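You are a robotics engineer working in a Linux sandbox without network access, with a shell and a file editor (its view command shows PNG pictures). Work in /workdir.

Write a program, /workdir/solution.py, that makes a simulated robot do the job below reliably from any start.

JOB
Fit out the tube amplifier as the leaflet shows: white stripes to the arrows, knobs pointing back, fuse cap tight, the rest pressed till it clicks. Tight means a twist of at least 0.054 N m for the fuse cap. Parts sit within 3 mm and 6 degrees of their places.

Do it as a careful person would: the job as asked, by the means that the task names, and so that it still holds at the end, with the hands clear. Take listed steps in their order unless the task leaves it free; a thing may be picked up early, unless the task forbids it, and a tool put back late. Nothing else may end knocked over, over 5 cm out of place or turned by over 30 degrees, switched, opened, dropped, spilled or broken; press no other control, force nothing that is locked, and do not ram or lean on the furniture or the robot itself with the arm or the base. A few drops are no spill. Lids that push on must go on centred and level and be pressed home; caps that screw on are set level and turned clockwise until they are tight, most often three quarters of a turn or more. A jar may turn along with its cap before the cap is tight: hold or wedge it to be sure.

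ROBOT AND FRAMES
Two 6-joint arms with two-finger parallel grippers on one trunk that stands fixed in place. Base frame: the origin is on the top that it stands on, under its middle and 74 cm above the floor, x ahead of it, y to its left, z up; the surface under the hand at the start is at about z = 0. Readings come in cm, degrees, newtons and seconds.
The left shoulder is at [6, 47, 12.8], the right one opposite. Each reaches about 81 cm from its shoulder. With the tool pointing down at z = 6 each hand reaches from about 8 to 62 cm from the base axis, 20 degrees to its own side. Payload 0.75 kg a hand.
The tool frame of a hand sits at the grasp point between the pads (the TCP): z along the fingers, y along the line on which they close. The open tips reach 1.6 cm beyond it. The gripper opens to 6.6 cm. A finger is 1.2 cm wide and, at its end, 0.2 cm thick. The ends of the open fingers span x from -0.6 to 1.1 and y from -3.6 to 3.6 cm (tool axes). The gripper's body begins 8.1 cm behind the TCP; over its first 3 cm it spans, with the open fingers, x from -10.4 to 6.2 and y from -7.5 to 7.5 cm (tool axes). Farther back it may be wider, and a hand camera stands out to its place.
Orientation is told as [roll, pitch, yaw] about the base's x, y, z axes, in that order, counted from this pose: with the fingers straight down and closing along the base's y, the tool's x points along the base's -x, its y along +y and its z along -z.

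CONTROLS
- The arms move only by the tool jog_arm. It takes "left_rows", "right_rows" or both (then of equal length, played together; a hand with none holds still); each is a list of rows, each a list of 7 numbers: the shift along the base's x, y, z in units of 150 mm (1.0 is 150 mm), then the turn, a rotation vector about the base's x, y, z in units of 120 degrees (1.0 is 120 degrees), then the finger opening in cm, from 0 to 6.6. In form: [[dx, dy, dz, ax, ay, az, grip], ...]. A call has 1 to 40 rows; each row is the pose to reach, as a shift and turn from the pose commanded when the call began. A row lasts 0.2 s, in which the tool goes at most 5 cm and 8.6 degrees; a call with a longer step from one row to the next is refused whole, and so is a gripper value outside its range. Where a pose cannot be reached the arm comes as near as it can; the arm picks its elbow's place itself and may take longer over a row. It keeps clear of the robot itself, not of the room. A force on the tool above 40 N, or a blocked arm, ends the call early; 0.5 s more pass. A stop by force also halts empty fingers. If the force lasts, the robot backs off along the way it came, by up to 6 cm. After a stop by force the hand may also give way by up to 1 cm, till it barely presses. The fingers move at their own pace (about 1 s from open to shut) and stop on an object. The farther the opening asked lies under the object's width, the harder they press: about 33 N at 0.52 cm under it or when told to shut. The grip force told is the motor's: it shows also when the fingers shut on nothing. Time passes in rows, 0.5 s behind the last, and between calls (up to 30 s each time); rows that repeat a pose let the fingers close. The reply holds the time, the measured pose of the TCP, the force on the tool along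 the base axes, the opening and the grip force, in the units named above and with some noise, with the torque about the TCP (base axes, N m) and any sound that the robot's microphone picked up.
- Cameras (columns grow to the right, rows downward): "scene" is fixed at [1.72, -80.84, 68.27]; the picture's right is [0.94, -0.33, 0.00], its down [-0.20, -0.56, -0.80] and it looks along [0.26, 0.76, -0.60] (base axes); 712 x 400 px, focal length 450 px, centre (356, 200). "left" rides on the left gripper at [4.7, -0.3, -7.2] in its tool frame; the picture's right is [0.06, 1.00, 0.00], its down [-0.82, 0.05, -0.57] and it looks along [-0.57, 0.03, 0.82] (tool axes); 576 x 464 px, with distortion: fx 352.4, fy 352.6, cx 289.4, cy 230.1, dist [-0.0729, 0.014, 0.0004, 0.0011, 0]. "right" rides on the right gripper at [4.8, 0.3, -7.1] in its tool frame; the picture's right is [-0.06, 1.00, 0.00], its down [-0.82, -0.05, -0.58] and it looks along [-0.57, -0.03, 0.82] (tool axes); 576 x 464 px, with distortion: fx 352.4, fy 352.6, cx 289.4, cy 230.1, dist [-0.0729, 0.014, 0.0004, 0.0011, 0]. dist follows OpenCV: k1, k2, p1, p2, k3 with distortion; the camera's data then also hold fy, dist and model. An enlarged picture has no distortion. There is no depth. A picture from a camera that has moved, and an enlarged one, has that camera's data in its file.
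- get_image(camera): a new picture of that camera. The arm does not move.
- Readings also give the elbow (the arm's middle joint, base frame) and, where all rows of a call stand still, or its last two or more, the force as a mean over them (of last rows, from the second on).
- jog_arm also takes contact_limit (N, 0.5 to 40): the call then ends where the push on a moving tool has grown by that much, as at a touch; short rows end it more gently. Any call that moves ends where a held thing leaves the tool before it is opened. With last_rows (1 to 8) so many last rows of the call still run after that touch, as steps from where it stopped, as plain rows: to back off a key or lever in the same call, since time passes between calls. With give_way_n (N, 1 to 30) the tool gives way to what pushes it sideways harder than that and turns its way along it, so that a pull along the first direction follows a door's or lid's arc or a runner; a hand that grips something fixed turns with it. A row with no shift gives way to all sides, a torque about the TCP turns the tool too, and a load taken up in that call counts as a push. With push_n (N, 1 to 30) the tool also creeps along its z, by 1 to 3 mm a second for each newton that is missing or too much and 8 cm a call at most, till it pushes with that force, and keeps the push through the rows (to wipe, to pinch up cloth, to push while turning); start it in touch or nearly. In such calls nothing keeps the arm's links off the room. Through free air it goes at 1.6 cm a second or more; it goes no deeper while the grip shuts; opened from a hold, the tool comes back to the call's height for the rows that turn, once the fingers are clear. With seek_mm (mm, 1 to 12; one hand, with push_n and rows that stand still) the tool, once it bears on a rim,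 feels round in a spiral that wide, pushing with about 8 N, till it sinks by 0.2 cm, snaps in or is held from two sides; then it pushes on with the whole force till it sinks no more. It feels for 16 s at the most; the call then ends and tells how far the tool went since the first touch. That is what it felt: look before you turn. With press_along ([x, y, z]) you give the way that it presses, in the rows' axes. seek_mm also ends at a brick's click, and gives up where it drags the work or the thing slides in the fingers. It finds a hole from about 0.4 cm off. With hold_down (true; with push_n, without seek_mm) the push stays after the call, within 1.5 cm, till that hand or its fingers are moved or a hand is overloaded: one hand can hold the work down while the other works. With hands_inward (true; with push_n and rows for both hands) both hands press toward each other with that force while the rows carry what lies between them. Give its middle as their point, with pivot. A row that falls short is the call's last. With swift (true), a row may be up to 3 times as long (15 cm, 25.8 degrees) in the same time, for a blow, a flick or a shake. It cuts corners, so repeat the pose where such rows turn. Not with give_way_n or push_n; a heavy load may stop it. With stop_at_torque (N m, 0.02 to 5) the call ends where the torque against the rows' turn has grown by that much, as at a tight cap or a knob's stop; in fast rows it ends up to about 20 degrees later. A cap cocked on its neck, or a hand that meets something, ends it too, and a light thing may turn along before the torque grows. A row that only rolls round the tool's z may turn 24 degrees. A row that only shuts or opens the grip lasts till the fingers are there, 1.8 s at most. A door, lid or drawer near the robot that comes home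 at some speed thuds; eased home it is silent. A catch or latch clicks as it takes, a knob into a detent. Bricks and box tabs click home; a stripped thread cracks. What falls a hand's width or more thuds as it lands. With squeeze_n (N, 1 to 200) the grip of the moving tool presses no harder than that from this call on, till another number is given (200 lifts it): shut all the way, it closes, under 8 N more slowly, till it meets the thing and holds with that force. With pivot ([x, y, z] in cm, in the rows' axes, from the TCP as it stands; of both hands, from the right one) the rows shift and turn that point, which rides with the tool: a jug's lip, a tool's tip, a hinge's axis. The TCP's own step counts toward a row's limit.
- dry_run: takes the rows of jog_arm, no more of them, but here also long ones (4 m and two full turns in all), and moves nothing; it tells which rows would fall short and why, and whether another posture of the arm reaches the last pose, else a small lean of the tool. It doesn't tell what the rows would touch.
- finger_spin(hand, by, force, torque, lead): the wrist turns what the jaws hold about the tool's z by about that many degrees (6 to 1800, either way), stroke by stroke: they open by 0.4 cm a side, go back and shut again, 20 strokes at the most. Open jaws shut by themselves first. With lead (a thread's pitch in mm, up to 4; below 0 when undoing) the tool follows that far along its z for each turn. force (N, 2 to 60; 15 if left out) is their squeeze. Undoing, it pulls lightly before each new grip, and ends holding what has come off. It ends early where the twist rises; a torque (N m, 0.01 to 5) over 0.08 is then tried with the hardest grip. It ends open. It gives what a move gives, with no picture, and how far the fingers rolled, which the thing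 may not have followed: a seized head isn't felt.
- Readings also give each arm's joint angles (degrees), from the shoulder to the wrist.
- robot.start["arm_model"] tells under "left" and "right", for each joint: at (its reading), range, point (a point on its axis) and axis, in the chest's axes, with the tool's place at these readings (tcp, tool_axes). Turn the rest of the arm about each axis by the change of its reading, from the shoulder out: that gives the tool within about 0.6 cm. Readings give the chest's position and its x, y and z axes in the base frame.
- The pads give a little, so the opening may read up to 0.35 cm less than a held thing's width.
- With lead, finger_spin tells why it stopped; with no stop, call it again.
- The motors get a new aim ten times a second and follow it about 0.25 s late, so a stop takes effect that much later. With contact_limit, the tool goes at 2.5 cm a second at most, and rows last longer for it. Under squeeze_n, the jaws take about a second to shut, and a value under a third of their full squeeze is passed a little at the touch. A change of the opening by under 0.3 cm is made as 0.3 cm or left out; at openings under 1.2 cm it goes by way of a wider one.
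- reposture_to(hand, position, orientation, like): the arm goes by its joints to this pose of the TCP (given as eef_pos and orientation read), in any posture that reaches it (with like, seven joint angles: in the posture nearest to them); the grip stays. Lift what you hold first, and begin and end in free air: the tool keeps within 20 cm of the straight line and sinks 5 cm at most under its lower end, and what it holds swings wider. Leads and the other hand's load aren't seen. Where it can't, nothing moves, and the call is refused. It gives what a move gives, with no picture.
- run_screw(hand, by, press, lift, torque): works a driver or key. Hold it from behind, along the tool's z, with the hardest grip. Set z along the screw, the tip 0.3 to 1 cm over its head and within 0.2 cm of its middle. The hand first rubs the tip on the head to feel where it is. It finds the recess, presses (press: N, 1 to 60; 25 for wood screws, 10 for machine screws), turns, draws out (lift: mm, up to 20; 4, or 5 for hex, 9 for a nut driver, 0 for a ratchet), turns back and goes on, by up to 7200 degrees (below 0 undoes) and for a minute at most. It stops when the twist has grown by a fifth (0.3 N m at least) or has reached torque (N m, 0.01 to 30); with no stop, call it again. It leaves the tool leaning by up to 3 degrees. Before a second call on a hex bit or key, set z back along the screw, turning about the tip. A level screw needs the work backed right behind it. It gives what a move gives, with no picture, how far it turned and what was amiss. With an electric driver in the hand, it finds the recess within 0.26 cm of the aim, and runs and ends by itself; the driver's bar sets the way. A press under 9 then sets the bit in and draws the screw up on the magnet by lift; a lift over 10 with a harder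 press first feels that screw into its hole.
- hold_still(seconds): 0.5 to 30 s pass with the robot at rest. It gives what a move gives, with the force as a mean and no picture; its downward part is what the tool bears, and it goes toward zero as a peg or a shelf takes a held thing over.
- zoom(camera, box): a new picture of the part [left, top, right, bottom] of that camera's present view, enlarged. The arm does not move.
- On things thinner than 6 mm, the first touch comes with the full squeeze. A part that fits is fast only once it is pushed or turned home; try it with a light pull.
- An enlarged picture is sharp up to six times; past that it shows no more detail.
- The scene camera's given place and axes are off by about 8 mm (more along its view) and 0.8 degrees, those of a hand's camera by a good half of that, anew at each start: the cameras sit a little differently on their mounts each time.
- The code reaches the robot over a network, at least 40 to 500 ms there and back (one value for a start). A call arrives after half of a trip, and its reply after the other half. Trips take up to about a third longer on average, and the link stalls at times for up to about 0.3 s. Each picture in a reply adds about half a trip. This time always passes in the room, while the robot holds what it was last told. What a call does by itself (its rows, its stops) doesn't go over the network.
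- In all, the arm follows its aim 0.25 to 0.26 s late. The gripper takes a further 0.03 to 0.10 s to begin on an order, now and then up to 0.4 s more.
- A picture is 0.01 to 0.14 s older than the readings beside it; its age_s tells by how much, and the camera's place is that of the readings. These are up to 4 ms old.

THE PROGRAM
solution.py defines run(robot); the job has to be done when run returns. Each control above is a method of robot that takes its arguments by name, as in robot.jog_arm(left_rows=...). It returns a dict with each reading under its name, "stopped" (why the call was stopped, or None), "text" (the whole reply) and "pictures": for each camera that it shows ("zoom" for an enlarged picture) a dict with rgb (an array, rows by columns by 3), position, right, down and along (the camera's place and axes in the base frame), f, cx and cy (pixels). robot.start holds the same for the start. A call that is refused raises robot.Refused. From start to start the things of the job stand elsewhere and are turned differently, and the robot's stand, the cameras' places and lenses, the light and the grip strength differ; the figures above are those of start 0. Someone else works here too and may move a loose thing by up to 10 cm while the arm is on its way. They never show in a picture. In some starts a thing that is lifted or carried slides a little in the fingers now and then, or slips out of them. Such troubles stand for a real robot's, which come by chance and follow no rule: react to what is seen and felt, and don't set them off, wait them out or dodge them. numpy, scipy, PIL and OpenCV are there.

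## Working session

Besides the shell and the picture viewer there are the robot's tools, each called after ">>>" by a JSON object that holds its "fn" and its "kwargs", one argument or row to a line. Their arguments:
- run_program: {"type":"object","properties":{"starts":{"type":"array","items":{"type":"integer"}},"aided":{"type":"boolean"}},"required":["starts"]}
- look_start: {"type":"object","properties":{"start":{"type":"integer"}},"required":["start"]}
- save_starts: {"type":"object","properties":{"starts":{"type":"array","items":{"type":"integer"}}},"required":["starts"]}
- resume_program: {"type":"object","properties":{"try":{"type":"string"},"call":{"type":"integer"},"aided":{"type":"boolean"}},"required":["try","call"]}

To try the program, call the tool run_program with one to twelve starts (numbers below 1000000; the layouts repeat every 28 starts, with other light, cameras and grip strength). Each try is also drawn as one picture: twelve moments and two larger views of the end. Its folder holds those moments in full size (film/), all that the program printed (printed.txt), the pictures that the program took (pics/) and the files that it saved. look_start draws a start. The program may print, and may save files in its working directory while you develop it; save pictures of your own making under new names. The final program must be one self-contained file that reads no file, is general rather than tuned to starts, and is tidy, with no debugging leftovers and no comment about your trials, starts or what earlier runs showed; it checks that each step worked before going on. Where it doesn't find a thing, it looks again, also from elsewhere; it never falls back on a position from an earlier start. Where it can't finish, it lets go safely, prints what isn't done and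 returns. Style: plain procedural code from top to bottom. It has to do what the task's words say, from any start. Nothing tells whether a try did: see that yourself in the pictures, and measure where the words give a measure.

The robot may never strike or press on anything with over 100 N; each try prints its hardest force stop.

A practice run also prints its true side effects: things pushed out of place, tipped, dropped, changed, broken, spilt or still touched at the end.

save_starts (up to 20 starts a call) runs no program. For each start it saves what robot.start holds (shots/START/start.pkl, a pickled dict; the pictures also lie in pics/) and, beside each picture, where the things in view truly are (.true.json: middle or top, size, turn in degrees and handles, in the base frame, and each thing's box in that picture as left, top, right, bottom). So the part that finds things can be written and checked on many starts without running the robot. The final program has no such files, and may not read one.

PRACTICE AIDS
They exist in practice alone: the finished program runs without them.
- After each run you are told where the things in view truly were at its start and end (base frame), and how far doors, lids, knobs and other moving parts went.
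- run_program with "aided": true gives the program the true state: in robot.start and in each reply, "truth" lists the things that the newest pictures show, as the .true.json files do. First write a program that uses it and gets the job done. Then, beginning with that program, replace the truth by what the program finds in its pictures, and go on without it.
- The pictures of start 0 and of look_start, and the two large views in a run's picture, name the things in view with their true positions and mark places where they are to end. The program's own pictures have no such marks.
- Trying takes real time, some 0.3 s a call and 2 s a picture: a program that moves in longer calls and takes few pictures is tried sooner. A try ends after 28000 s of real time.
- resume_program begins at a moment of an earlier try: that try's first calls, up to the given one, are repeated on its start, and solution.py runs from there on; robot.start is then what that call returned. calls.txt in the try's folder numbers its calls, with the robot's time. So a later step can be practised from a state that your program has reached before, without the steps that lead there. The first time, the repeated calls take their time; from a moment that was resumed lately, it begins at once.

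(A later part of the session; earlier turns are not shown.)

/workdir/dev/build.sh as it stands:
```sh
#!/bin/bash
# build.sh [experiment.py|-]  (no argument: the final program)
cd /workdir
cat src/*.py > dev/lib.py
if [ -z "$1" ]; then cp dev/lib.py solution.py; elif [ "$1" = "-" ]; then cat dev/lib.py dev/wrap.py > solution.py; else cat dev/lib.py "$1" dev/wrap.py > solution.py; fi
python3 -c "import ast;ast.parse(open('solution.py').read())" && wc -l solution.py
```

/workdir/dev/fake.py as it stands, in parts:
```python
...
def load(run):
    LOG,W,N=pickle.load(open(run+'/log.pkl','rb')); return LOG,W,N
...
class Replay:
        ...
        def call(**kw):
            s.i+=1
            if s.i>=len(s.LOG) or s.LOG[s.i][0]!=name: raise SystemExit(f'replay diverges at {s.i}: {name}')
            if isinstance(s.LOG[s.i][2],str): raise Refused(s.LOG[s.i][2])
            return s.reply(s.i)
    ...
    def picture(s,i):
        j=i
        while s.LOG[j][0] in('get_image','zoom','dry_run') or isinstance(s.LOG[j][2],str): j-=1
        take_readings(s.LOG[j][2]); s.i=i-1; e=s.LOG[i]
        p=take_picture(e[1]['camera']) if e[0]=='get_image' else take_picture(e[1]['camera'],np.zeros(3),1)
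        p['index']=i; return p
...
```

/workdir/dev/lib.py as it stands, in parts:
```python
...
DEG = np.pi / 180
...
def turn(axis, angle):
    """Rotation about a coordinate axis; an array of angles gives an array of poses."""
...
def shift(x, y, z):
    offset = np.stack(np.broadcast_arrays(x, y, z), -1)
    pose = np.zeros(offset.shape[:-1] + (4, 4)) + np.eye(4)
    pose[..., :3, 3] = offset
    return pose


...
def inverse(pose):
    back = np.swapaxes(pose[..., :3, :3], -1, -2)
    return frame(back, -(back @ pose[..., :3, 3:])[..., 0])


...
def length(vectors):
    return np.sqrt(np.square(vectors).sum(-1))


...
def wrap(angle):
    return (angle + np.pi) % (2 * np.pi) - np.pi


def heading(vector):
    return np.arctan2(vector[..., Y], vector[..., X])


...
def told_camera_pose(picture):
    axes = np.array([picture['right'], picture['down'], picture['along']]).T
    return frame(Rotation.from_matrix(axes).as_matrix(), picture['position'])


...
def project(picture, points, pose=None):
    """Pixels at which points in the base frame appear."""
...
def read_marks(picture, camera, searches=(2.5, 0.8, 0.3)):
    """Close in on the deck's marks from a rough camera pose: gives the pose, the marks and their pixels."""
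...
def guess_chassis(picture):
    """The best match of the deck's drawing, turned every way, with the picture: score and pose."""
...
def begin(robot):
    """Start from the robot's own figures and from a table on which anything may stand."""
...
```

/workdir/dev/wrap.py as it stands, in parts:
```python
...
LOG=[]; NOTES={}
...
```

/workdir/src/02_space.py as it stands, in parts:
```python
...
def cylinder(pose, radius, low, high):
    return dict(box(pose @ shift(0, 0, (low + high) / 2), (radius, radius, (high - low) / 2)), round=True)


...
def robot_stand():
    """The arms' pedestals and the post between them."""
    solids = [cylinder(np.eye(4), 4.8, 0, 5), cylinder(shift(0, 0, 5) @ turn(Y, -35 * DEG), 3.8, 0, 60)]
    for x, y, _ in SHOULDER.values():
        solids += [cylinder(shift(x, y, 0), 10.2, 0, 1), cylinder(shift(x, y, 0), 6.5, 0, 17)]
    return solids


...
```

>>> {"fn": "run_program", "kwargs": {
  "starts": [1,4,6,9,11,12,13,14,21,22,24,26],
  "aided": true
}}

```text
start 1: the program ran to its end; ended at 316 s after 141 calls; force stops 0; side effects: none; picture: runs/014_start1/film.png
truly, at the start (base frame, cm): amplifier chassis middle [22.5, -8.0, 5.9], turned -90.0 degrees; filter capacitor middle [8.6, 30.9, 1.8], turned -49.0 degrees; brown-based rectifier tube middle [37.1, -5.8, 2.1], turned -132.0 degrees; black-based power tube middle [39.3, 1.3, 1.6], turned -138.0 degrees; black-based power tube middle [40.4, 15.3, 1.6], turned -104.0 degrees; small preamp tube middle [38.2, 6.5, 1.0], turned 8.0 degrees; small preamp tube middle [30.8, 33.0, 1.0], turned -134.0 degrees; tube shield middle [37.4, -26.4, 1.4], turned -163.0 degrees; tube shield middle [42.9, -45.6, 1.4], turned -82.0 degrees; fuse cap middle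 [45.1, -35.7, 1.4], turned -107.0 degrees; pilot lamp jewel middle [9.4, -24.0, 0.9], turned 140.0 degrees; pointer knob middle [20.0, -29.5, 1.0], turned 65.0 degrees; drilled tube block middle [22.5, 20.1, 1.0], turned -67.0 degrees; amplifier leaflet middle [54.7, -5.0, 13.3], turned -90.0 degrees
truly, at the end (base frame, cm): amplifier chassis middle [22.5, -8.0, 5.9], turned -90.0 degrees; glass fuse middle [15.6, 17.1, 2.0], turned -67.0 degrees; filter capacitor middle [2.1, 30.7, 1.8], turned 131.0 degrees; brown-based rectifier tube middle [37.1, -5.8, 2.1], turned -132.0 degrees; black-based power tube middle [39.3, 1.3, 1.6], turned -138.0 degrees; black-based power tube middle [40.4, 15.3, 1.6], turned -104.0 degrees; small preamp tube middle [38.2, 6.5, 1.0], turned 8.0 degrees; small preamp tube middle [30.8, 33.0, 1.0], turned -134.0 degrees; tube shield middle [37.4, -26.4, 1.4], turned -163.0 degrees; tube shield middle [42.9, -45.6, 1.4], turned -82.0 degrees; fuse cap middle [45.1, -35.7, 1.4], turned -107.0 degrees; pilot lamp jewel middle [9.4, -24.0, 0.9], turned 140.0 degrees; pointer knob middle [20.0, -29.5, 1.0], turned 65.0 degrees; pointer knob middle [22.2, -42.5, 1.0], turned 107.0 degrees; drilled tube block middle [22.5, 20.1, 1.0], turned -67.0 degrees
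calibrated on 22 pictures to 0.26 px
chassis [21.87 -7.74] -89.27008991044802 [22.5, -8.0, 5.9] -90.0 16
calls 142 cpu 9

start 4: the program ran to its end; ended at 333 s after 136 calls; force stops 0; side effects: none; picture: runs/014_start4/film.png
truly, at the start (base frame, cm): amplifier chassis middle [34.7, -1.4, 5.9], turned -90.0 degrees; filter capacitor middle [13.9, 19.1, 1.8], turned -146.0 degrees; brown-based rectifier tube middle [28.2, 38.8, 2.1], turned 122.0 degrees; black-based power tube middle [21.7, 34.2, 4.8], turned 144.0 degrees; black-based power tube middle [42.1, 35.5, 1.6], turned 164.0 degrees; small preamp tube middle [15.4, 33.3, 1.0], turned 102.0 degrees; small preamp tube middle [43.1, 22.5, 1.0], turned -82.0 degrees; tube shield middle [25.5, -29.5, 1.4], turned -12.0 degrees; tube shield middle [9.3, -33.1, 1.4], turned -15.0 degrees; fuse cap middle [19.3, -32.9, 1.4], turned 84.0 degrees; pilot lamp jewel middle [20.6, 6.5, 0.9], turned 23.0 degrees; pointer knob middle [41.1, -26.7, 1.0], turned 139.0 degrees; pointer knob middle [51.7, -21.2, 1.0], turned 85.0 degrees; drilled tube block middle [29.0, 24.5, 1.0], turned -90.0 degrees; amplifier leaflet middle [60.4, 6.9, 13.3], turned -89.0 degrees
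truly, at the end (base frame, cm): amplifier chassis middle [34.7, -1.4, 5.9], turned -90.0 degrees; glass fuse middle [21.5, 24.5, 2.0], turned -90.0 degrees; filter capacitor middle [13.9, 19.1, 1.8], turned -146.0 degrees; brown-based rectifier tube middle [28.2, 38.8, 2.1], turned 122.0 degrees; black-based power tube middle [21.7, 34.2, 4.8], turned 144.0 degrees; black-based power tube middle [42.1, 35.5, 1.6], turned 164.0 degrees; small preamp tube middle [15.4, 33.3, 1.0], turned 102.0 degrees; small preamp tube middle [43.1, 22.5, 1.0], turned -82.0 degrees; tube shield middle [25.5, -29.5, 1.4], turned -12.0 degrees; tube shield middle [9.3, -33.1, 1.4], turned -15.0 degrees; fuse cap middle [19.3, -32.9, 1.4], turned 84.0 degrees; pilot lamp jewel middle [20.6, 6.5, 0.9], turned 23.0 degrees; pointer knob middle [41.1, -26.7, 1.0], turned 139.0 degrees; pointer knob middle [51.7, -21.2, 1.0], turned 85.0 degrees; drilled tube block middle [29.0, 24.5, 1.0], turned -90.0 degrees
calibrated on 24 pictures to 0.26 px
chassis [35.11 -1.53] -90.32120028998811 [34.7, -1.4, 5.9] -90.0 16
calls 137 cpu 9

start 6: the program ran to its end; ended at 327 s after 142 calls; force stops 0; side effects: none; picture: runs/014_start6/film.png
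truly, at the start (base frame, cm): amplifier chassis middle [27.5, 2.0, 5.9], turned -90.0 degrees; filter capacitor middle [28.9, 33.1, 4.9], turned -90.0 degrees; brown-based rectifier tube middle [44.7, 37.1, 2.1], turned 16.0 degrees; black-based power tube middle [44.2, 13.7, 1.6], turned 82.0 degrees; black-based power tube middle [6.6, 22.8, 1.6], turned 135.0 degrees; small preamp tube middle [19.0, 39.5, 1.0], turned 167.0 degrees; small preamp tube middle [24.1, 40.8, 1.0], turned -146.0 degrees; tube shield middle [46.0, 5.5, 1.4], turned -172.0 degrees; tube shield middle [45.6, -12.4, 1.4], turned 99.0 degrees; fuse cap middle [13.1, -33.6, 1.4], turned 30.0 degrees; pilot lamp jewel middle [22.9, -23.3, 0.9], turned -59.0 degrees; pointer knob middle [5.5, -9.6, 1.0], turned -32.0 degrees; pointer knob middle [29.4, -29.8, 1.0], turned 140.0 degrees; drilled tube block middle [29.0, 29.5, 1.0], turned -90.0 degrees; amplifier leaflet middle [61.5, -3.2, 13.3], turned -87.0 degrees
truly, at the end (base frame, cm): amplifier chassis middle [27.5, 2.0, 5.9], turned -90.0 degrees; glass fuse middle [21.5, 29.5, 2.0], turned -90.0 degrees; filter capacitor middle [28.9, 33.1, 4.9], turned -90.0 degrees; brown-based rectifier tube middle [44.7, 37.1, 2.1], turned 16.0 degrees; black-based power tube middle [44.2, 13.7, 1.6], turned 82.0 degrees; black-based power tube middle [6.6, 22.8, 1.6], turned 135.0 degrees; small preamp tube middle [19.0, 39.5, 1.0], turned 167.0 degrees; small preamp tube middle [24.1, 40.8, 1.0], turned -146.0 degrees; tube shield middle [46.0, 5.5, 1.4], turned -172.0 degrees; tube shield middle [45.6, -12.4, 1.4], turned 99.0 degrees; fuse cap middle [13.1, -33.6, 1.4], turned 30.0 degrees; pilot lamp jewel middle [22.9, -23.3, 0.9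], turned -59.0 degrees; pointer knob middle [5.5, -9.6, 1.0], turned -32.0 degrees; pointer knob middle [29.4, -29.8, 1.0], turned 140.0 degrees; drilled tube block middle [29.0, 29.5, 1.0], turned -90.0 degrees
calibrated on 25 pictures to 0.28 px
chassis [27.07  2.14] -89.57252370192509 [27.5, 2.0, 5.9] -90.0 16
calls 143 cpu 10

start 9: the program ran to its end; ended at 359 s after 148 calls; force stops 0; side effects: none; picture: runs/014_start9/film.png
truly, at the start (base frame, cm): amplifier chassis middle [17.5, 2.0, 5.9], turned -90.0 degrees; filter capacitor middle [1.6, 22.4, 1.8], turned 115.0 degrees; brown-based rectifier tube middle [34.6, -0.3, 2.1], turned 18.0 degrees; black-based power tube middle [35.0, 19.2, 1.6], turned -15.0 degrees; black-based power tube middle [33.8, 10.1, 1.6], turned 103.0 degrees; small preamp tube middle [32.1, 39.3, 1.0], turned -129.0 degrees; small preamp tube middle [3.7, 11.6, 1.0], turned -21.0 degrees; tube shield middle [37.4, -33.1, 1.4], turned 97.0 degrees; tube shield middle [15.0, -24.5, 1.4], turned -64.0 degrees; fuse cap middle [3.0, -28.7, 1.4], turned -12.0 degrees; pilot lamp jewel middle [4.3, -13.6, 0.9], turned 105.0 degrees; pointer knob middle [28.4, -18.7, 1.0], turned -136.0 degrees; pointer knob middle [22.5, -21.6, 1.0], turned 150.0 degrees; amplifier leaflet middle [50.8, -3.1, 13.3], turned -94.0 degrees; drilled tube block middle [21.9, 27.0, 1.0], turned -89.0 degrees
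truly, at the end (base frame, cm): amplifier chassis middle [17.5, 2.0, 5.9], turned -90.0 degrees; filter capacitor middle [1.6, 22.4, 1.8], turned 115.0 degrees; brown-based rectifier tube middle [34.6, -0.3, 2.1], turned 18.0 degrees; black-based power tube middle [35.0, 19.2, 1.6], turned -15.0 degrees; black-based power tube middle [33.8, 10.1, 1.6], turned 103.0 degrees; small preamp tube middle [32.1, 39.3, 1.0], turned -129.0 degrees; small preamp tube middle [3.7, 11.6, 1.0], turned -21.0 degrees; tube shield middle [37.4, -33.1, 1.4], turned 97.0 degrees; tube shield middle [15.0, -24.5, 1.4], turned -64.0 degrees; fuse cap middle [3.0, -28.7, 1.4], turned -12.0 degrees; pilot lamp jewel middle [4.3, -13.6, 0.9], turned 105.0 degrees; pointer knob middle [28.4, -18.7, 1.0], turned -136.0 degrees; pointer knob middle [22.5, -21.6, 1.0], turned 150.0 degrees; drilled tube block middle [21.9, 27.0, 1.0], turned -89.0 degrees
calibrated on 23 pictures to 0.36 px
chassis [16.81  1.79] -90.38386937152535 [17.5, 2.0, 5.9] -90.0 16
calls 149 cpu 9

start 11: the program ran to its end; ended at 333 s after 145 calls; force stops 0; side effects: none; picture: runs/014_start11/film.png
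truly, at the start (base frame, cm): amplifier chassis middle [23.2, -4.9, 5.9], turned 91.0 degrees; filter capacitor middle [49.1, 32.4, 1.8], turned 134.0 degrees; brown-based rectifier tube middle [11.3, 32.1, 2.1], turned 116.0 degrees; black-based power tube middle [21.0, 41.0, 1.6], turned 131.0 degrees; black-based power tube middle [16.3, 19.0, 1.6], turned 149.0 degrees; small preamp tube middle [42.0, 15.9, 1.0], turned 27.0 degrees; small preamp tube middle [22.1, 19.5, 4.1], turned -90.0 degrees; tube shield middle [40.9, -12.8, 1.4], turned 163.0 degrees; tube shield middle [32.2, -29.4, 1.4], turned -81.0 degrees; fuse cap middle [26.1, -37.8, 1.4], turned 145.0 degrees; pilot lamp jewel middle [47.8, -27.6, 0.9], turned 167.0 degrees; pointer knob middle [37.6, -3.1, 1.0], turned 153.0 degrees; drilled tube block middle [29.0, 24.5, 1.0], turned -90.0 degrees; amplifier leaflet middle [58.0, -0.9, 13.3], turned -88.0 degrees
truly, at the end (base frame, cm): amplifier chassis middle [23.2, -4.9, 5.9], turned 91.0 degrees; filter capacitor middle [49.1, 32.4, 1.8], turned 134.0 degrees; brown-based rectifier tube middle [11.3, 32.1, 2.1], turned 116.0 degrees; black-based power tube middle [21.0, 41.0, 1.6], turned 131.0 degrees; black-based power tube middle [16.3, 19.0, 1.6], turned 149.0 degrees; small preamp tube middle [42.0, 15.9, 1.0], turned 27.0 degrees; small preamp tube middle [22.1, 19.5, 4.1], turned -90.0 degrees; tube shield middle [40.9, -12.8, 1.4], turned 163.0 degrees; tube shield middle [32.2, -29.4, 1.4], turned -81.0 degrees; fuse cap middle [26.1, -37.8, 1.4], turned 145.0 degrees; pilot lamp jewel middle [47.8, -27.6, 0.9], turned 167.0 degrees; pointer knob middle [37.6, -3.1, 1.0], turned 153.0 degrees; drilled tube block middle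 [29.0, 24.5, 1.0], turned -90.0 degrees
calibrated on 24 pictures to 0.32 px
chassis [23.46 -4.78] 90.5375010280181 [23.2, -4.9, 5.9] 91.0 16
calls 146 cpu 9

start 12: the program ran to its end; ended at 326 s after 146 calls; force stops 0; side effects: none; picture: runs/014_start12/film.png
truly, at the start (base frame, cm): amplifier chassis middle [29.5, -6.6, 5.9], turned -89.0 degrees; filter capacitor middle [35.9, 36.8, 1.8], turned -61.0 degrees; brown-based rectifier tube middle [53.3, 19.2, 2.1], turned -9.0 degrees; black-based power tube middle [46.3, -5.1, 1.6], turned -69.0 degrees; black-based power tube middle [39.5, 17.2, 5.5], turned 75.0 degrees; small preamp tube middle [18.5, 20.9, 1.0], turned 65.0 degrees; small preamp tube middle [30.6, 37.3, 1.0], turned 31.0 degrees; tube shield middle [47.7, -19.6, 1.4], turned -165.0 degrees; tube shield middle [12.1, -19.7, 1.4], turned -105.0 degrees; fuse cap middle [13.8, -33.7, 1.4], turned -94.0 degrees; pointer knob middle [41.2, -29.8, 1.0], turned 165.0 degrees; pointer knob middle [28.6, -35.4, 1.0], turned -149.0 degrees; drilled tube block middle [32.7, 20.0, 1.0], turned -88.0 degrees; amplifier leaflet middle [65.3, -7.9, 13.3], turned -87.0 degrees
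truly, at the end (base frame, cm): amplifier chassis middle [29.5, -6.6, 5.9], turned -89.0 degrees; filter capacitor middle [35.9, 36.8, 1.8], turned -61.0 degrees; brown-based rectifier tube middle [53.3, 19.2, 2.1], turned -9.0 degrees; black-based power tube middle [46.3, -5.1, 1.6], turned -69.0 degrees; black-based power tube middle [39.5, 17.2, 5.5], turned 75.0 degrees; small preamp tube middle [18.5, 20.9, 1.0], turned 65.0 degrees; small preamp tube middle [30.6, 37.3, 1.0], turned 31.0 degrees; tube shield middle [47.7, -19.6, 1.4], turned -165.0 degrees; tube shield middle [12.1, -19.7, 1.4], turned -105.0 degrees; fuse cap middle [13.8, -33.7, 1.4], turned -94.0 degrees; pilot lamp jewel middle [21.0, -35.0, 0.9], turned 117.0 degrees; pointer knob middle [41.2, -29.8, 1.0], turned 165.0 degrees; pointer knob middle [28.6, -35.4, 1.0], turned -149.0 degrees; drilled tube block middle [32.7, 20.0, 1.0], turned -88.0 degrees
calibrated on 24 pictures to 0.30 px
chassis [29.52 -6.88] -89.16907165338715 [29.5, -6.6, 5.9] -89.0 16
calls 147 cpu 10

start 13: the program ran to its end; ended at 79 s after 41 calls; force stops 0; side effects: none; picture: runs/014_start13/film.png
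truly, at the start (base frame, cm): amplifier chassis middle [18.2, -7.8, 5.9], turned -93.0 degrees; filter capacitor middle [-2.6, 14.2, 1.8], turned 25.0 degrees; brown-based rectifier tube middle [33.6, 22.4, 2.1], turned -144.0 degrees; black-based power tube middle [24.4, 31.2, 1.6], turned 88.0 degrees; black-based power tube middle [-0.1, 25.8, 1.6], turned -131.0 degrees; small preamp tube middle [20.6, 33.9, 1.0], turned -168.0 degrees; small preamp tube middle [6.2, 7.7, 1.0], turned 142.0 degrees; tube shield middle [26.3, -41.8, 1.4], turned 161.0 degrees; tube shield middle [32.7, -29.3, 1.4], turned -170.0 degrees; fuse cap middle [39.7, -44.9, 1.4], turned 2.0 degrees; pilot lamp jewel middle [-0.8, -8.6, 0.9], turned 0.0 degrees; pointer knob middle [24.9, -28.5, 1.0], turned 120.0 degrees; pointer knob middle [2.5, -30.8, 1.0], turned -43.0 degrees; amplifier leaflet middle [50.8, -5.0, 13.3], turned -89.0 degrees; drilled tube block middle [19.0, 19.5, 1.0], turned -90.0 degrees
truly, at the end (base frame, cm): amplifier chassis middle [18.2, -7.8, 5.9], turned -93.0 degrees; glass fuse middle [11.5, 19.5, 2.0], turned -90.0 degrees; filter capacitor middle [-2.6, 14.2, 1.8], turned 25.0 degrees; brown-based rectifier tube middle [33.6, 22.4, 2.1], turned -144.0 degrees; black-based power tube middle [24.4, 31.2, 1.6], turned 88.0 degrees; black-based power tube middle [-0.1, 25.8, 1.6], turned -131.0 degrees; small preamp tube middle [20.6, 33.9, 1.0], turned -168.0 degrees; small preamp tube middle [6.2, 7.7, 1.0], turned 142.0 degrees; tube shield middle [26.3, -41.8, 1.4], turned 161.0 degrees; tube shield middle [32.7, -29.3, 1.4], turned -170.0 degrees; fuse cap middle [39.7, -44.9, 1.4], turned 2.0 degrees; pilot lamp jewel middle [-0.8, -8.6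, 0.9], turned 0.0 degrees; pointer knob middle [24.9, -28.5, 1.0], turned 120.0 degrees; drilled tube block middle [19.0, 19.5, 1.0], turned -90.0 degrees
Traceback (most recent call last):
  File "solution.py", line 888, in run
    try: _main(Proxy(robot))
         ~~~~~^^^^^^^^^^^^^^
  File "solution.py", line 831, in experiment
    pics=calibrate_on_chassis(ov)
  File "solution.py", line 816, in calibrate_on_chassis
    raise Setback('the chassis is not to be seen')
<run_path>.Setback: the chassis is not to be seen

calls 42 cpu 2

start 14: the program ran to its end; ended at 130 s after 58 calls; force stops 1, the hardest at 48 N; side effects: none; picture: runs/014_start14/film.png
truly, at the start (base frame, cm): amplifier chassis middle [21.0, -9.1, 5.9], turned -88.0 degrees; filter capacitor middle [-1.8, 23.9, 1.8], turned 115.0 degrees; brown-based rectifier tube middle [39.6, 9.8, 2.1], turned -14.0 degrees; black-based power tube middle [8.3, 20.4, 1.6], turned -14.0 degrees; black-based power tube middle [15.7, 32.1, 1.6], turned 59.0 degrees; small preamp tube middle [21.7, 10.8, 1.0], turned 170.0 degrees; small preamp tube middle [7.4, 13.4, 1.0], turned 34.0 degrees; tube shield middle [33.4, -30.6, 1.4], turned -114.0 degrees; tube shield middle [36.9, -4.1, 1.4], turned 47.0 degrees; pilot lamp jewel middle [37.4, -37.7, 0.9], turned 162.0 degrees; pointer knob middle [27.4, -40.2, 1.0], turned -75.0 degrees; pointer knob middle [7.2, -31.9, 1.0], turned -151.0 degrees; amplifier leaflet middle [55.7, -11.5, 13.3], turned -90.0 degrees; drilled tube block middle [24.0, 19.5, 1.0], turned -90.0 degrees
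truly, at the end (base frame, cm): amplifier chassis middle [21.0, -9.1, 5.9], turned -88.0 degrees; filter capacitor middle [-1.8, 23.9, 1.8], turned 115.0 degrees; brown-based rectifier tube middle [39.6, 9.8, 2.1], turned -14.0 degrees; black-based power tube middle [8.3, 20.4, 1.6], turned -14.0 degrees; black-based power tube middle [15.7, 32.1, 1.6], turned 59.0 degrees; small preamp tube middle [21.7, 10.8, 1.0], turned 170.0 degrees; small preamp tube middle [7.4, 13.4, 1.0], turned 34.0 degrees; tube shield middle [33.4, -30.6, 1.4], turned -114.0 degrees; tube shield middle [36.9, -4.1, 1.4], turned 47.0 degrees; fuse cap middle [15.2, -33.5, 1.4], turned -107.0 degrees; pilot lamp jewel middle [37.4, -37.7, 0.9], turned 162.0 degrees; pointer knob middle [27.4, -40.2, 1.0], turned -75.0 degrees; pointer knob middle [7.2, -31.9, 1.0], turned -151.0 degrees; drilled tube block middle [24.0, 19.5, 1.0], turned -90.0 degrees
  [58 jog_arm] stopped in row 5 (left hand): the force on the tool passed its limit at 48 N (the readings are from after the stop) (hand on the robot's body); the commanded pose is now the measured one left hand out of reach, approached as far as the arm can: row 4 (row 4: the arm would meet the robot's body; short by 0.4 cm and 2.0 degrees) | stops so far: 1, the hardest at 48 N | stopped in row 5 (left hand): the force on the tool passed its limit at 48 N (the readings are from after the stop) (hand on the robot's body); the commanded pose is now the measured one
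Traceback (most recent call last):
  File "solution.py", line 888, in run
    try: _main(Proxy(robot))
         ~~~~~^^^^^^^^^^^^^^
  File "solution.py", line 831, in experiment
    pics=calibrate_on_chassis(ov)
  File "solution.py", line 817, in calibrate_on_chassis
    pictures = photograph_chassis('left') + photograph_chassis('right') + overview
               ~~~~~~~~~~~~~~~~~~^^^^^^^^
  File "solution.py", line 801, in photograph_chassis
    travel(hand, chosen.pop(length(np.array(chosen) - world[hand]['q']).argmin()))
    ~~~~~~^^^^^^^^^^^^^^^^^^^^^^^^^^^^^^^^^^^^^^^^^^^^^^^^^^^^^^^^^^^^^^^^^^^^^^^^
  File "solution.py", line 419, in travel
    follow(hand, way)
    ~~~~~~^^^^^^^^^^^
  File "solution.py", line 356, in follow
    raise Setback(f"the {hand} arm was stopped: {reply['stopped']}")
<run_path>.Setback: the left arm was stopped: stopped in row 5 (left hand): the force on the tool passed its limit at 48 N (the readings are from after the stop) (hand on the robot's body); the commanded pose is now the measured one

calls 59 cpu 3

start 21: the program ran to its end; ended at 324 s after 137 calls; force stops 0; side effects: none; picture: runs/014_start21/film.png
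truly, at the start (base frame, cm): amplifier chassis middle [38.8, -8.4, 5.9], turned -92.0 degrees; filter capacitor middle [13.6, 17.3, 1.8], turned 94.0 degrees; brown-based rectifier tube middle [19.6, 5.5, 2.1], turned -68.0 degrees; black-based power tube middle [27.1, 34.2, 1.6], turned 117.0 degrees; black-based power tube middle [7.2, 28.2, 1.6], turned 130.0 degrees; small preamp tube middle [45.0, 20.0, 1.0], turned -8.0 degrees; small preamp tube middle [43.8, 27.9, 1.0], turned 1.0 degrees; tube shield middle [23.7, -36.2, 1.4], turned -155.0 degrees; tube shield middle [38.9, -46.7, 1.4], turned 14.0 degrees; pilot lamp jewel middle [13.1, -17.4, 0.9], turned -173.0 degrees; pointer knob middle [41.8, -31.6, 1.0], turned -70.0 degrees; pointer knob middle [31.7, -33.4, 1.0], turned -147.0 degrees; drilled tube block middle [34.0, 19.5, 1.0], turned -90.0 degrees; amplifier leaflet middle [64.2, -20.2, 13.3], turned -84.0 degrees
truly, at the end (base frame, cm): amplifier chassis middle [38.8, -8.4, 5.9], turned -92.0 degrees; filter capacitor middle [13.6, 17.3, 1.8], turned 94.0 degrees; brown-based rectifier tube middle [19.6, 5.5, 2.1], turned -68.0 degrees; black-based power tube middle [27.1, 34.2, 1.6], turned 117.0 degrees; black-based power tube middle [7.2, 28.2, 1.6], turned 130.0 degrees; small preamp tube middle [45.0, 20.0, 1.0], turned -8.0 degrees; tube shield middle [23.7, -36.2, 1.4], turned -155.0 degrees; tube shield middle [38.9, -46.7, 1.4], turned 14.0 degrees; fuse cap middle [15.2, -36.3, 1.4], turned 152.0 degrees; pilot lamp jewel middle [13.1, -17.4, 0.9], turned -173.0 degrees; pointer knob middle [41.8, -31.6, 1.0], turned -70.0 degrees; pointer knob middle [31.7, -33.4, 1.0], turned -147.0 degrees; drilled tube block middle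 [34.0, 19.5, 1.0], turned -90.0 degrees
calibrated on 24 pictures to 0.26 px
chassis [38.79 -8.38] -91.94846866062059 [38.8, -8.4, 5.9] -92.0 16
calls 138 cpu 9

start 22: the program ran to its end; ended at 331 s after 139 calls; force stops 0; side effects: none; picture: runs/014_start22/film.png
truly, at the start (base frame, cm): amplifier chassis middle [35.6, -0.8, 5.9], turned 178.0 degrees; glass fuse middle [26.5, 19.5, 2.0], turned -90.0 degrees; filter capacitor middle [11.7, 15.1, 1.8], turned -31.0 degrees; brown-based rectifier tube middle [49.5, 15.2, 2.1], turned 61.0 degrees; black-based power tube middle [45.7, 33.3, 1.6], turned -63.0 degrees; black-based power tube middle [31.0, 33.8, 1.6], turned -85.0 degrees; small preamp tube middle [47.2, 23.1, 1.0], turned 112.0 degrees; small preamp tube middle [25.7, 39.3, 1.0], turned 87.0 degrees; tube shield middle [29.1, -18.9, 1.4], turned 119.0 degrees; tube shield middle [15.4, -16.3, 1.4], turned -12.0 degrees; fuse cap middle [32.1, -40.5, 1.4], turned 126.0 degrees; pilot lamp jewel middle [50.9, -25.5, 0.9], turned 129.0 degrees; pointer knob middle [36.6, -25.5, 1.0], turned 149.0 degrees; pointer knob middle [34.3, -48.6, 1.0], turned 148.0 degrees; drilled tube block middle [34.0, 19.5, 1.0], turned -90.0 degrees; amplifier leaflet middle [66.9, -7.0, 13.3], turned -91.0 degrees
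truly, at the end (base frame, cm): amplifier chassis middle [35.6, -0.8, 5.9], turned 178.0 degrees; glass fuse middle [26.5, 19.5, 2.0], turned -90.0 degrees; filter capacitor middle [11.7, 15.1, 1.8], turned -31.0 degrees; brown-based rectifier tube middle [49.5, 15.2, 2.1], turned 61.0 degrees; black-based power tube middle [45.7, 33.3, 1.6], turned -63.0 degrees; black-based power tube middle [31.0, 33.8, 1.6], turned -85.0 degrees; small preamp tube middle [47.2, 23.1, 1.0], turned 112.0 degrees; small preamp tube middle [25.7, 39.3, 1.0], turned 87.0 degrees; tube shield middle [29.1, -18.9, 1.4], turned 119.0 degrees; tube shield middle [15.4, -16.3, 1.4], turned -12.0 degrees; fuse cap middle [32.1, -40.5, 1.4], turned 126.0 degrees; pointer knob middle [36.6, -25.5, 1.0], turned 149.0 degrees; pointer knob middle [34.3, -48.6, 1.0], turned 148.0 degrees; drilled tube block middle [34.0, 19.5, 1.0], turned -90.0 degrees
calibrated on 23 pictures to 0.26 px
chassis [35.89 -0.93] 177.8932530238373 [35.6, -0.8, 5.9] 178.0 16
calls 140 cpu 9

start 24: the program ran to its end; ended at 290 s after 138 calls; force stops 0; side effects: none; picture: runs/014_start24/film.png
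truly, at the start (base frame, cm): amplifier chassis middle [32.5, 2.0, 5.9], turned -90.0 degrees; filter capacitor middle [14.7, 33.2, 1.8], turned -30.0 degrees; brown-based rectifier tube middle [53.8, 38.0, 2.1], turned 21.0 degrees; black-based power tube middle [21.7, 29.5, 1.6], turned -179.0 degrees; black-based power tube middle [47.3, 6.7, 1.6], turned 7.0 degrees; small preamp tube middle [27.2, 42.2, 1.0], turned 89.0 degrees; small preamp tube middle [25.5, 21.1, 1.0], turned 3.0 degrees; tube shield middle [17.7, -31.5, 1.4], turned 173.0 degrees; tube shield middle [14.4, -7.6, 1.4], turned -34.0 degrees; fuse cap middle [45.4, -40.8, 1.4], turned -22.0 degrees; pilot lamp jewel middle [30.7, -34.8, 0.9], turned -116.0 degrees; pointer knob middle [37.7, -17.6, 1.0], turned 158.0 degrees; pointer knob middle [30.7, -23.4, 1.0], turned 102.0 degrees; drilled tube block middle [34.0, 29.5, 1.0], turned -90.0 degrees; amplifier leaflet middle [64.7, 5.8, 13.3], turned -91.0 degrees
truly, at the end (base frame, cm): amplifier chassis middle [32.5, 2.0, 5.9], turned -90.0 degrees; filter capacitor middle [14.7, 33.2, 1.8], turned -30.0 degrees; brown-based rectifier tube middle [53.8, 38.0, 2.1], turned 21.0 degrees; black-based power tube middle [21.7, 29.5, 1.6], turned -179.0 degrees; black-based power tube middle [47.3, 6.7, 1.6], turned 7.0 degrees; small preamp tube middle [27.2, 42.2, 1.0], turned 89.0 degrees; small preamp tube middle [25.5, 21.1, 1.0], turned 3.0 degrees; tube shield middle [17.7, -31.5, 1.4], turned 173.0 degrees; tube shield middle [14.4, -7.6, 1.4], turned -34.0 degrees; fuse cap middle [45.4, -40.8, 1.4], turned -22.0 degrees; pilot lamp jewel middle [30.7, -34.8, 0.9], turned -116.0 degrees; pointer knob middle [37.7, -17.6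, 1.0], turned 158.0 degrees; pointer knob middle [30.7, -23.4, 1.0], turned 102.0 degrees; drilled tube block middle [34.0, 29.5, 1.0], turned -90.0 degrees
calibrated on 25 pictures to 0.25 px
chassis [32.43  1.62] -90.48237081123729 [32.5, 2.0, 5.9] -90.0 16
calls 139 cpu 10

start 26: the program ran to its end; ended at 108 s after 54 calls; force stops 0; side effects: none; picture: runs/014_start26/film.png
truly, at the start (base frame, cm): amplifier chassis middle [20.1, -8.5, 5.9], turned -92.0 degrees; filter capacitor middle [45.7, 21.6, 1.8], turned -179.0 degrees; brown-based rectifier tube middle [51.5, 14.5, 2.1], turned -166.0 degrees; black-based power tube middle [36.4, 8.1, 1.6], turned -107.0 degrees; black-based power tube middle [42.2, -14.1, 1.6], turned 23.0 degrees; small preamp tube middle [26.0, 33.3, 1.0], turned 19.0 degrees; small preamp tube middle [44.2, -8.5, 1.0], turned -49.0 degrees; tube shield middle [38.0, -30.5, 1.4], turned 19.0 degrees; tube shield middle [7.4, -29.3, 1.4], turned 164.0 degrees; fuse cap middle [54.9, -42.4, 1.4], turned 157.0 degrees; pilot lamp jewel middle [35.4, -23.4, 0.9], turned -150.0 degrees; pointer knob middle [39.7, -4.0, 1.0], turned -111.0 degrees; pointer knob middle [24.0, -43.0, 1.0], turned -99.0 degrees; drilled tube block middle [31.5, 21.3, 1.0], turned -106.0 degrees; amplifier leaflet middle [65.2, -15.2, 13.3], turned -89.0 degrees
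truly, at the end (base frame, cm): amplifier chassis middle [20.1, -8.5, 5.9], turned -92.0 degrees; glass fuse middle [24.3, 23.4, 2.0], turned -106.0 degrees; filter capacitor middle [45.7, 21.6, 1.8], turned -179.0 degrees; brown-based rectifier tube middle [51.5, 14.5, 2.1], turned -166.0 degrees; black-based power tube middle [36.4, 8.1, 1.6], turned -107.0 degrees; black-based power tube middle [42.2, -14.1, 1.6], turned 23.0 degrees; small preamp tube middle [26.0, 33.3, 1.0], turned 19.0 degrees; small preamp tube middle [44.2, -8.5, 1.0], turned -49.0 degrees; tube shield middle [38.0, -30.5, 1.4], turned 19.0 degrees; tube shield middle [7.4, -29.3, 1.4], turned 164.0 degrees; fuse cap middle [54.9, -42.4, 1.4], turned 157.0 degrees; pilot lamp jewel middle [35.4, -23.4, 0.9], turned -150.0 degrees; pointer knob middle [39.7, -4.0, 1.0], turned -111.0 degrees; pointer knob middle [24.0, -43.0, 1.0], turned -99.0 degrees; drilled tube block middle [31.5, 21.3, 1.0], turned -106.0 degrees
  [54 jog_arm] None left hand out of reach, approached as far as the arm can: row 3 (row 3: the arm would meet the robot's body; short by 0.5 cm and 7.0 degrees)
Traceback (most recent call last):
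  File "solution.py", line 888, in run
    try: _main(Proxy(robot))
         ~~~~~^^^^^^^^^^^^^^
  File "solution.py", line 831, in experiment
    pics=calibrate_on_chassis(ov)
  File "solution.py", line 817, in calibrate_on_chassis
    pictures = photograph_chassis('left') + photograph_chassis('right') + overview
               ~~~~~~~~~~~~~~~~~~^^^^^^^^
  File "solution.py", line 801, in photograph_chassis
    travel(hand, chosen.pop(length(np.array(chosen) - world[hand]['q']).argmin()))
    ~~~~~~^^^^^^^^^^^^^^^^^^^^^^^^^^^^^^^^^^^^^^^^^^^^^^^^^^^^^^^^^^^^^^^^^^^^^^^^
  File "solution.py", line 419, in travel
    follow(hand, way)
    ~~~~~~^^^^^^^^^^^
  File "solution.py", line 361, in follow
    raise Setback(f'the {hand} arm fell short of its aim')
<run_path>.Setback: the left arm fell short of its aim

calls 55 cpu 3
```

```bash
cd /workdir
cd dev && cat > t12.py <<'E'
from fake import *
import json
ims=[]
for n in (3,31,8,15,22,27):
    s=pickle.load(open(f'../shots/{n}/start.pkl','rb')); p=dict(s['pictures']['scene']); p['pose']=told_camera_pose(p); im=p['rgb'][:,:,::-1].copy()
    print(n,p['position'])
    for x in (0,-5,-10,-15,-20,-25):
        for z in range(0,71,10):
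            u=project(p,np.array([x,0,z])); cv2.circle(im,tuple(u.round().astype(int)),2,(0,255,255) if x%10==0 else (255,255,0),-1)
    ims.append(im[:,:400])
cv2.imwrite('../view/a.png',np.vstack([np.hstack(ims[:3]),np.hstack(ims[3:])]))
E
python3 t12.py
```

```text
3 [ -0.23 -90.27  48.18]
31 [ -31.6  -135.67  108.87]
8 [-16.18 -20.18 134.3 ]
15 [-22.   -45.2   93.61]
22 [-46.22 -78.84 100.39]
27 [-27.06  48.9   82.91]
```

View /workdir/view/a.png

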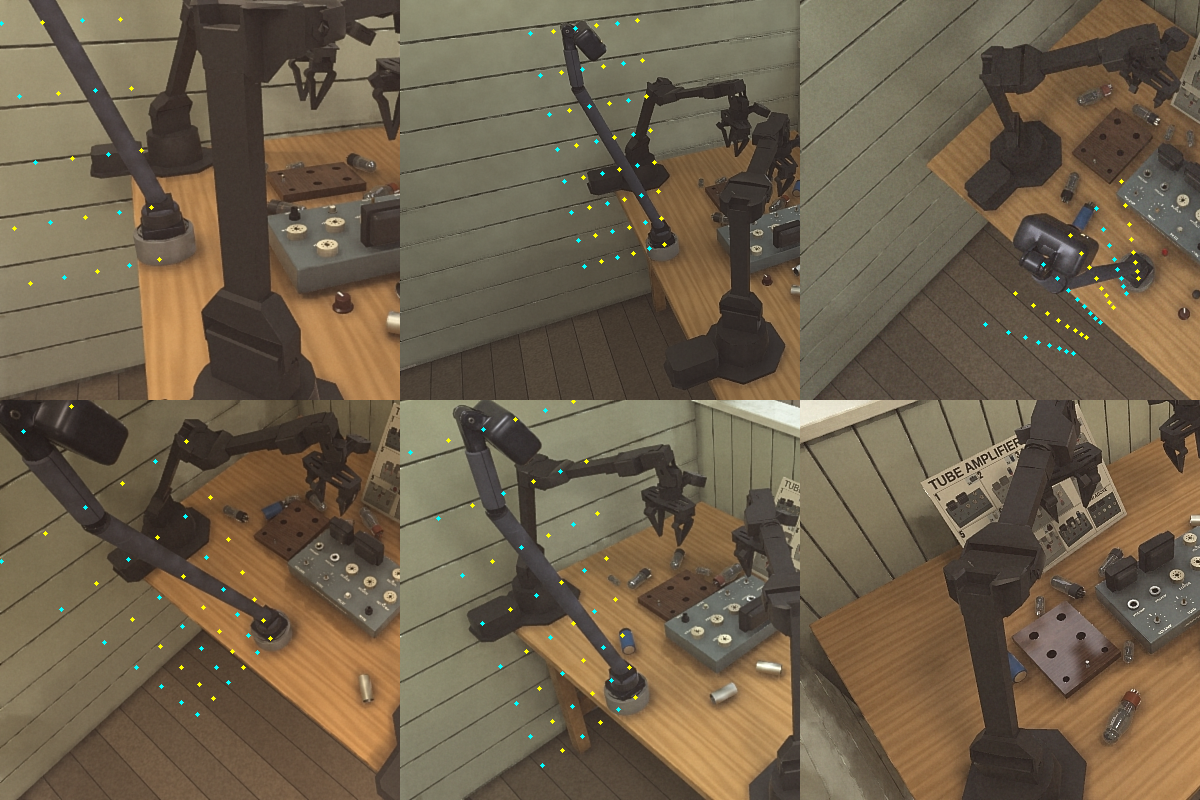

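```bash
cd /workdir && python3 - <<'E'
p='src/02_space.py'; s=open(p).read()
s=s.replace("""    solids = [cylinder(np.eye(4), 4.8, 0, 5), cylinder(shift(0, 0, 5) @ turn(Y, -35 * DEG), 3.8, 0, 60)]
""","""    solids = [cylinder(np.eye(4), 5, 0, 5.5), cylinder(np.eye(4), 4.2, 0, 13), cylinder(shift(-12, 0, 0), 9, 54, 76),
              cylinder(shift(0.5, 0, 11) @ turn(Y, -21 * DEG), 3.5, 0, 55)]
""")
open(p,'w').write(s)
E
dev/build.sh dev/e4.py; cd dev && cat > t13.py <<'E'
from fake import *
for run in sorted(glob.glob('../runs/01[34]_*')):
    r=Replay(run); begin(r); out=[]
    tr=[t for t in r.LOG[0][2]['truth'] if 'chassis' in t['name']][0]
    for i in list(r.F)[:14]:
        p=r.picture(i)
        if not(abs(p['pose'][Y, 3]) < 28 and p['pose'][X, 3] > 15): continue
        sc,g=guess_chassis(p)
        if g is None: out.append('none'); continue
        f=read_marks(p,inverse(g)@p['pose'])
        out.append(f"{sc:.2f}/{length(g[:2,3]-tr['centre'][:2]):.0f}/{wrap(heading(g[:3,0])-tr['yaw']*DEG)/DEG:.0f}/{len(f[1]) if f else 0}")
    print(run[8:],*out)
E
python3 t13.py
```

```text
892 solution.py
013_start0 0.02/29/70/0 -0.03/26/-75/0 0.05/8/-120/0 -0.02/50/-75/0 0.01/12/-115/0 0.04/9/-85/0 0.12/2/0/20
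013_start3 -0.02/21/179/0 -0.06/39/159/0 0.01/9/19/0 0.00/56/54/0 0.03/4/49/0 0.03/2/-11/16 0.08/1/-1/18
014_start1 0.02/26/95/0 -0.04/41/-95/0 0.05/6/75/0 -0.01/43/65/0 0.04/33/15/0 0.03/6/10/0 0.10/0/0/17
014_start11 0.03/39/159/0 -0.02/30/-46/0 0.09/6/-166/0 -0.01/21/-81/0 0.01/32/-171/0 0.01/13/74/0 0.11/0/-6/20
014_start12 -0.01/17/-81/0 -0.01/22/-36/0 0.06/5/19/0 -0.04/49/-51/0 0.01/7/179/0 0.05/11/44/0 0.12/1/-1/19
014_start13 0.09/35/178/0 -0.01/27/8/0 0.10/6/-122/0 -0.01/45/168/0 0.09/33/-2/0 0.05/8/-32/0 0.11/2/-167/0
014_start14 0.01/35/63/0 -0.04/25/-7/0 0.06/6/48/0 -0.01/39/-162/0 0.09/35/8/0 0.08/13/-177/0 0.18/1/3/17
014_start21 0.01/16/-158/0 -0.04/29/52/0 0.02/11/-118/0 -0.04/55/-163/0 0.12/2/-3/15 0.06/7/47/0 0.14/2/-3/19
014_start22 0.09/9/-63/0 0.02/15/-143/0 0.10/1/2/11 0.00/48/-78/0 0.05/16/167/0 -0.02/14/137/0 0.11/1/2/10
014_start24 0.03/9/-150/0 -0.00/16/130/0 0.12/1/-5/20 -0.03/44/-110/0 0.02/8/-80/0 -0.01/18/-180/0 0.12/0/0/18
014_start26 -0.03/28/112/0 -0.07/26/-8/0 0.01/7/-178/0 -0.05/37/-158/0 -0.02/35/117/0 0.04/7/7/0 0.14/2/2/17
014_start4 0.10/11/-95/0 0.03/19/-45/0 0.19/1/0/20 -0.02/48/-15/0 0.07/6/-75/0 0.03/13/35/0 0.15/1/0/20
014_start6 0.05/19/95/0 0.02/18/-55/0 0.16/2/5/19 -0.02/21/10/0 0.00/16/-135/0 -0.04/17/-135/0 0.07/1/-5/15
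014_start9 0.06/36/175/0 0.03/16/95/0 0.12/1/0/11 0.04/15/-150/0 0.05/40/-45/0 -0.00/19/-35/0 0.07/2/-35/0
```

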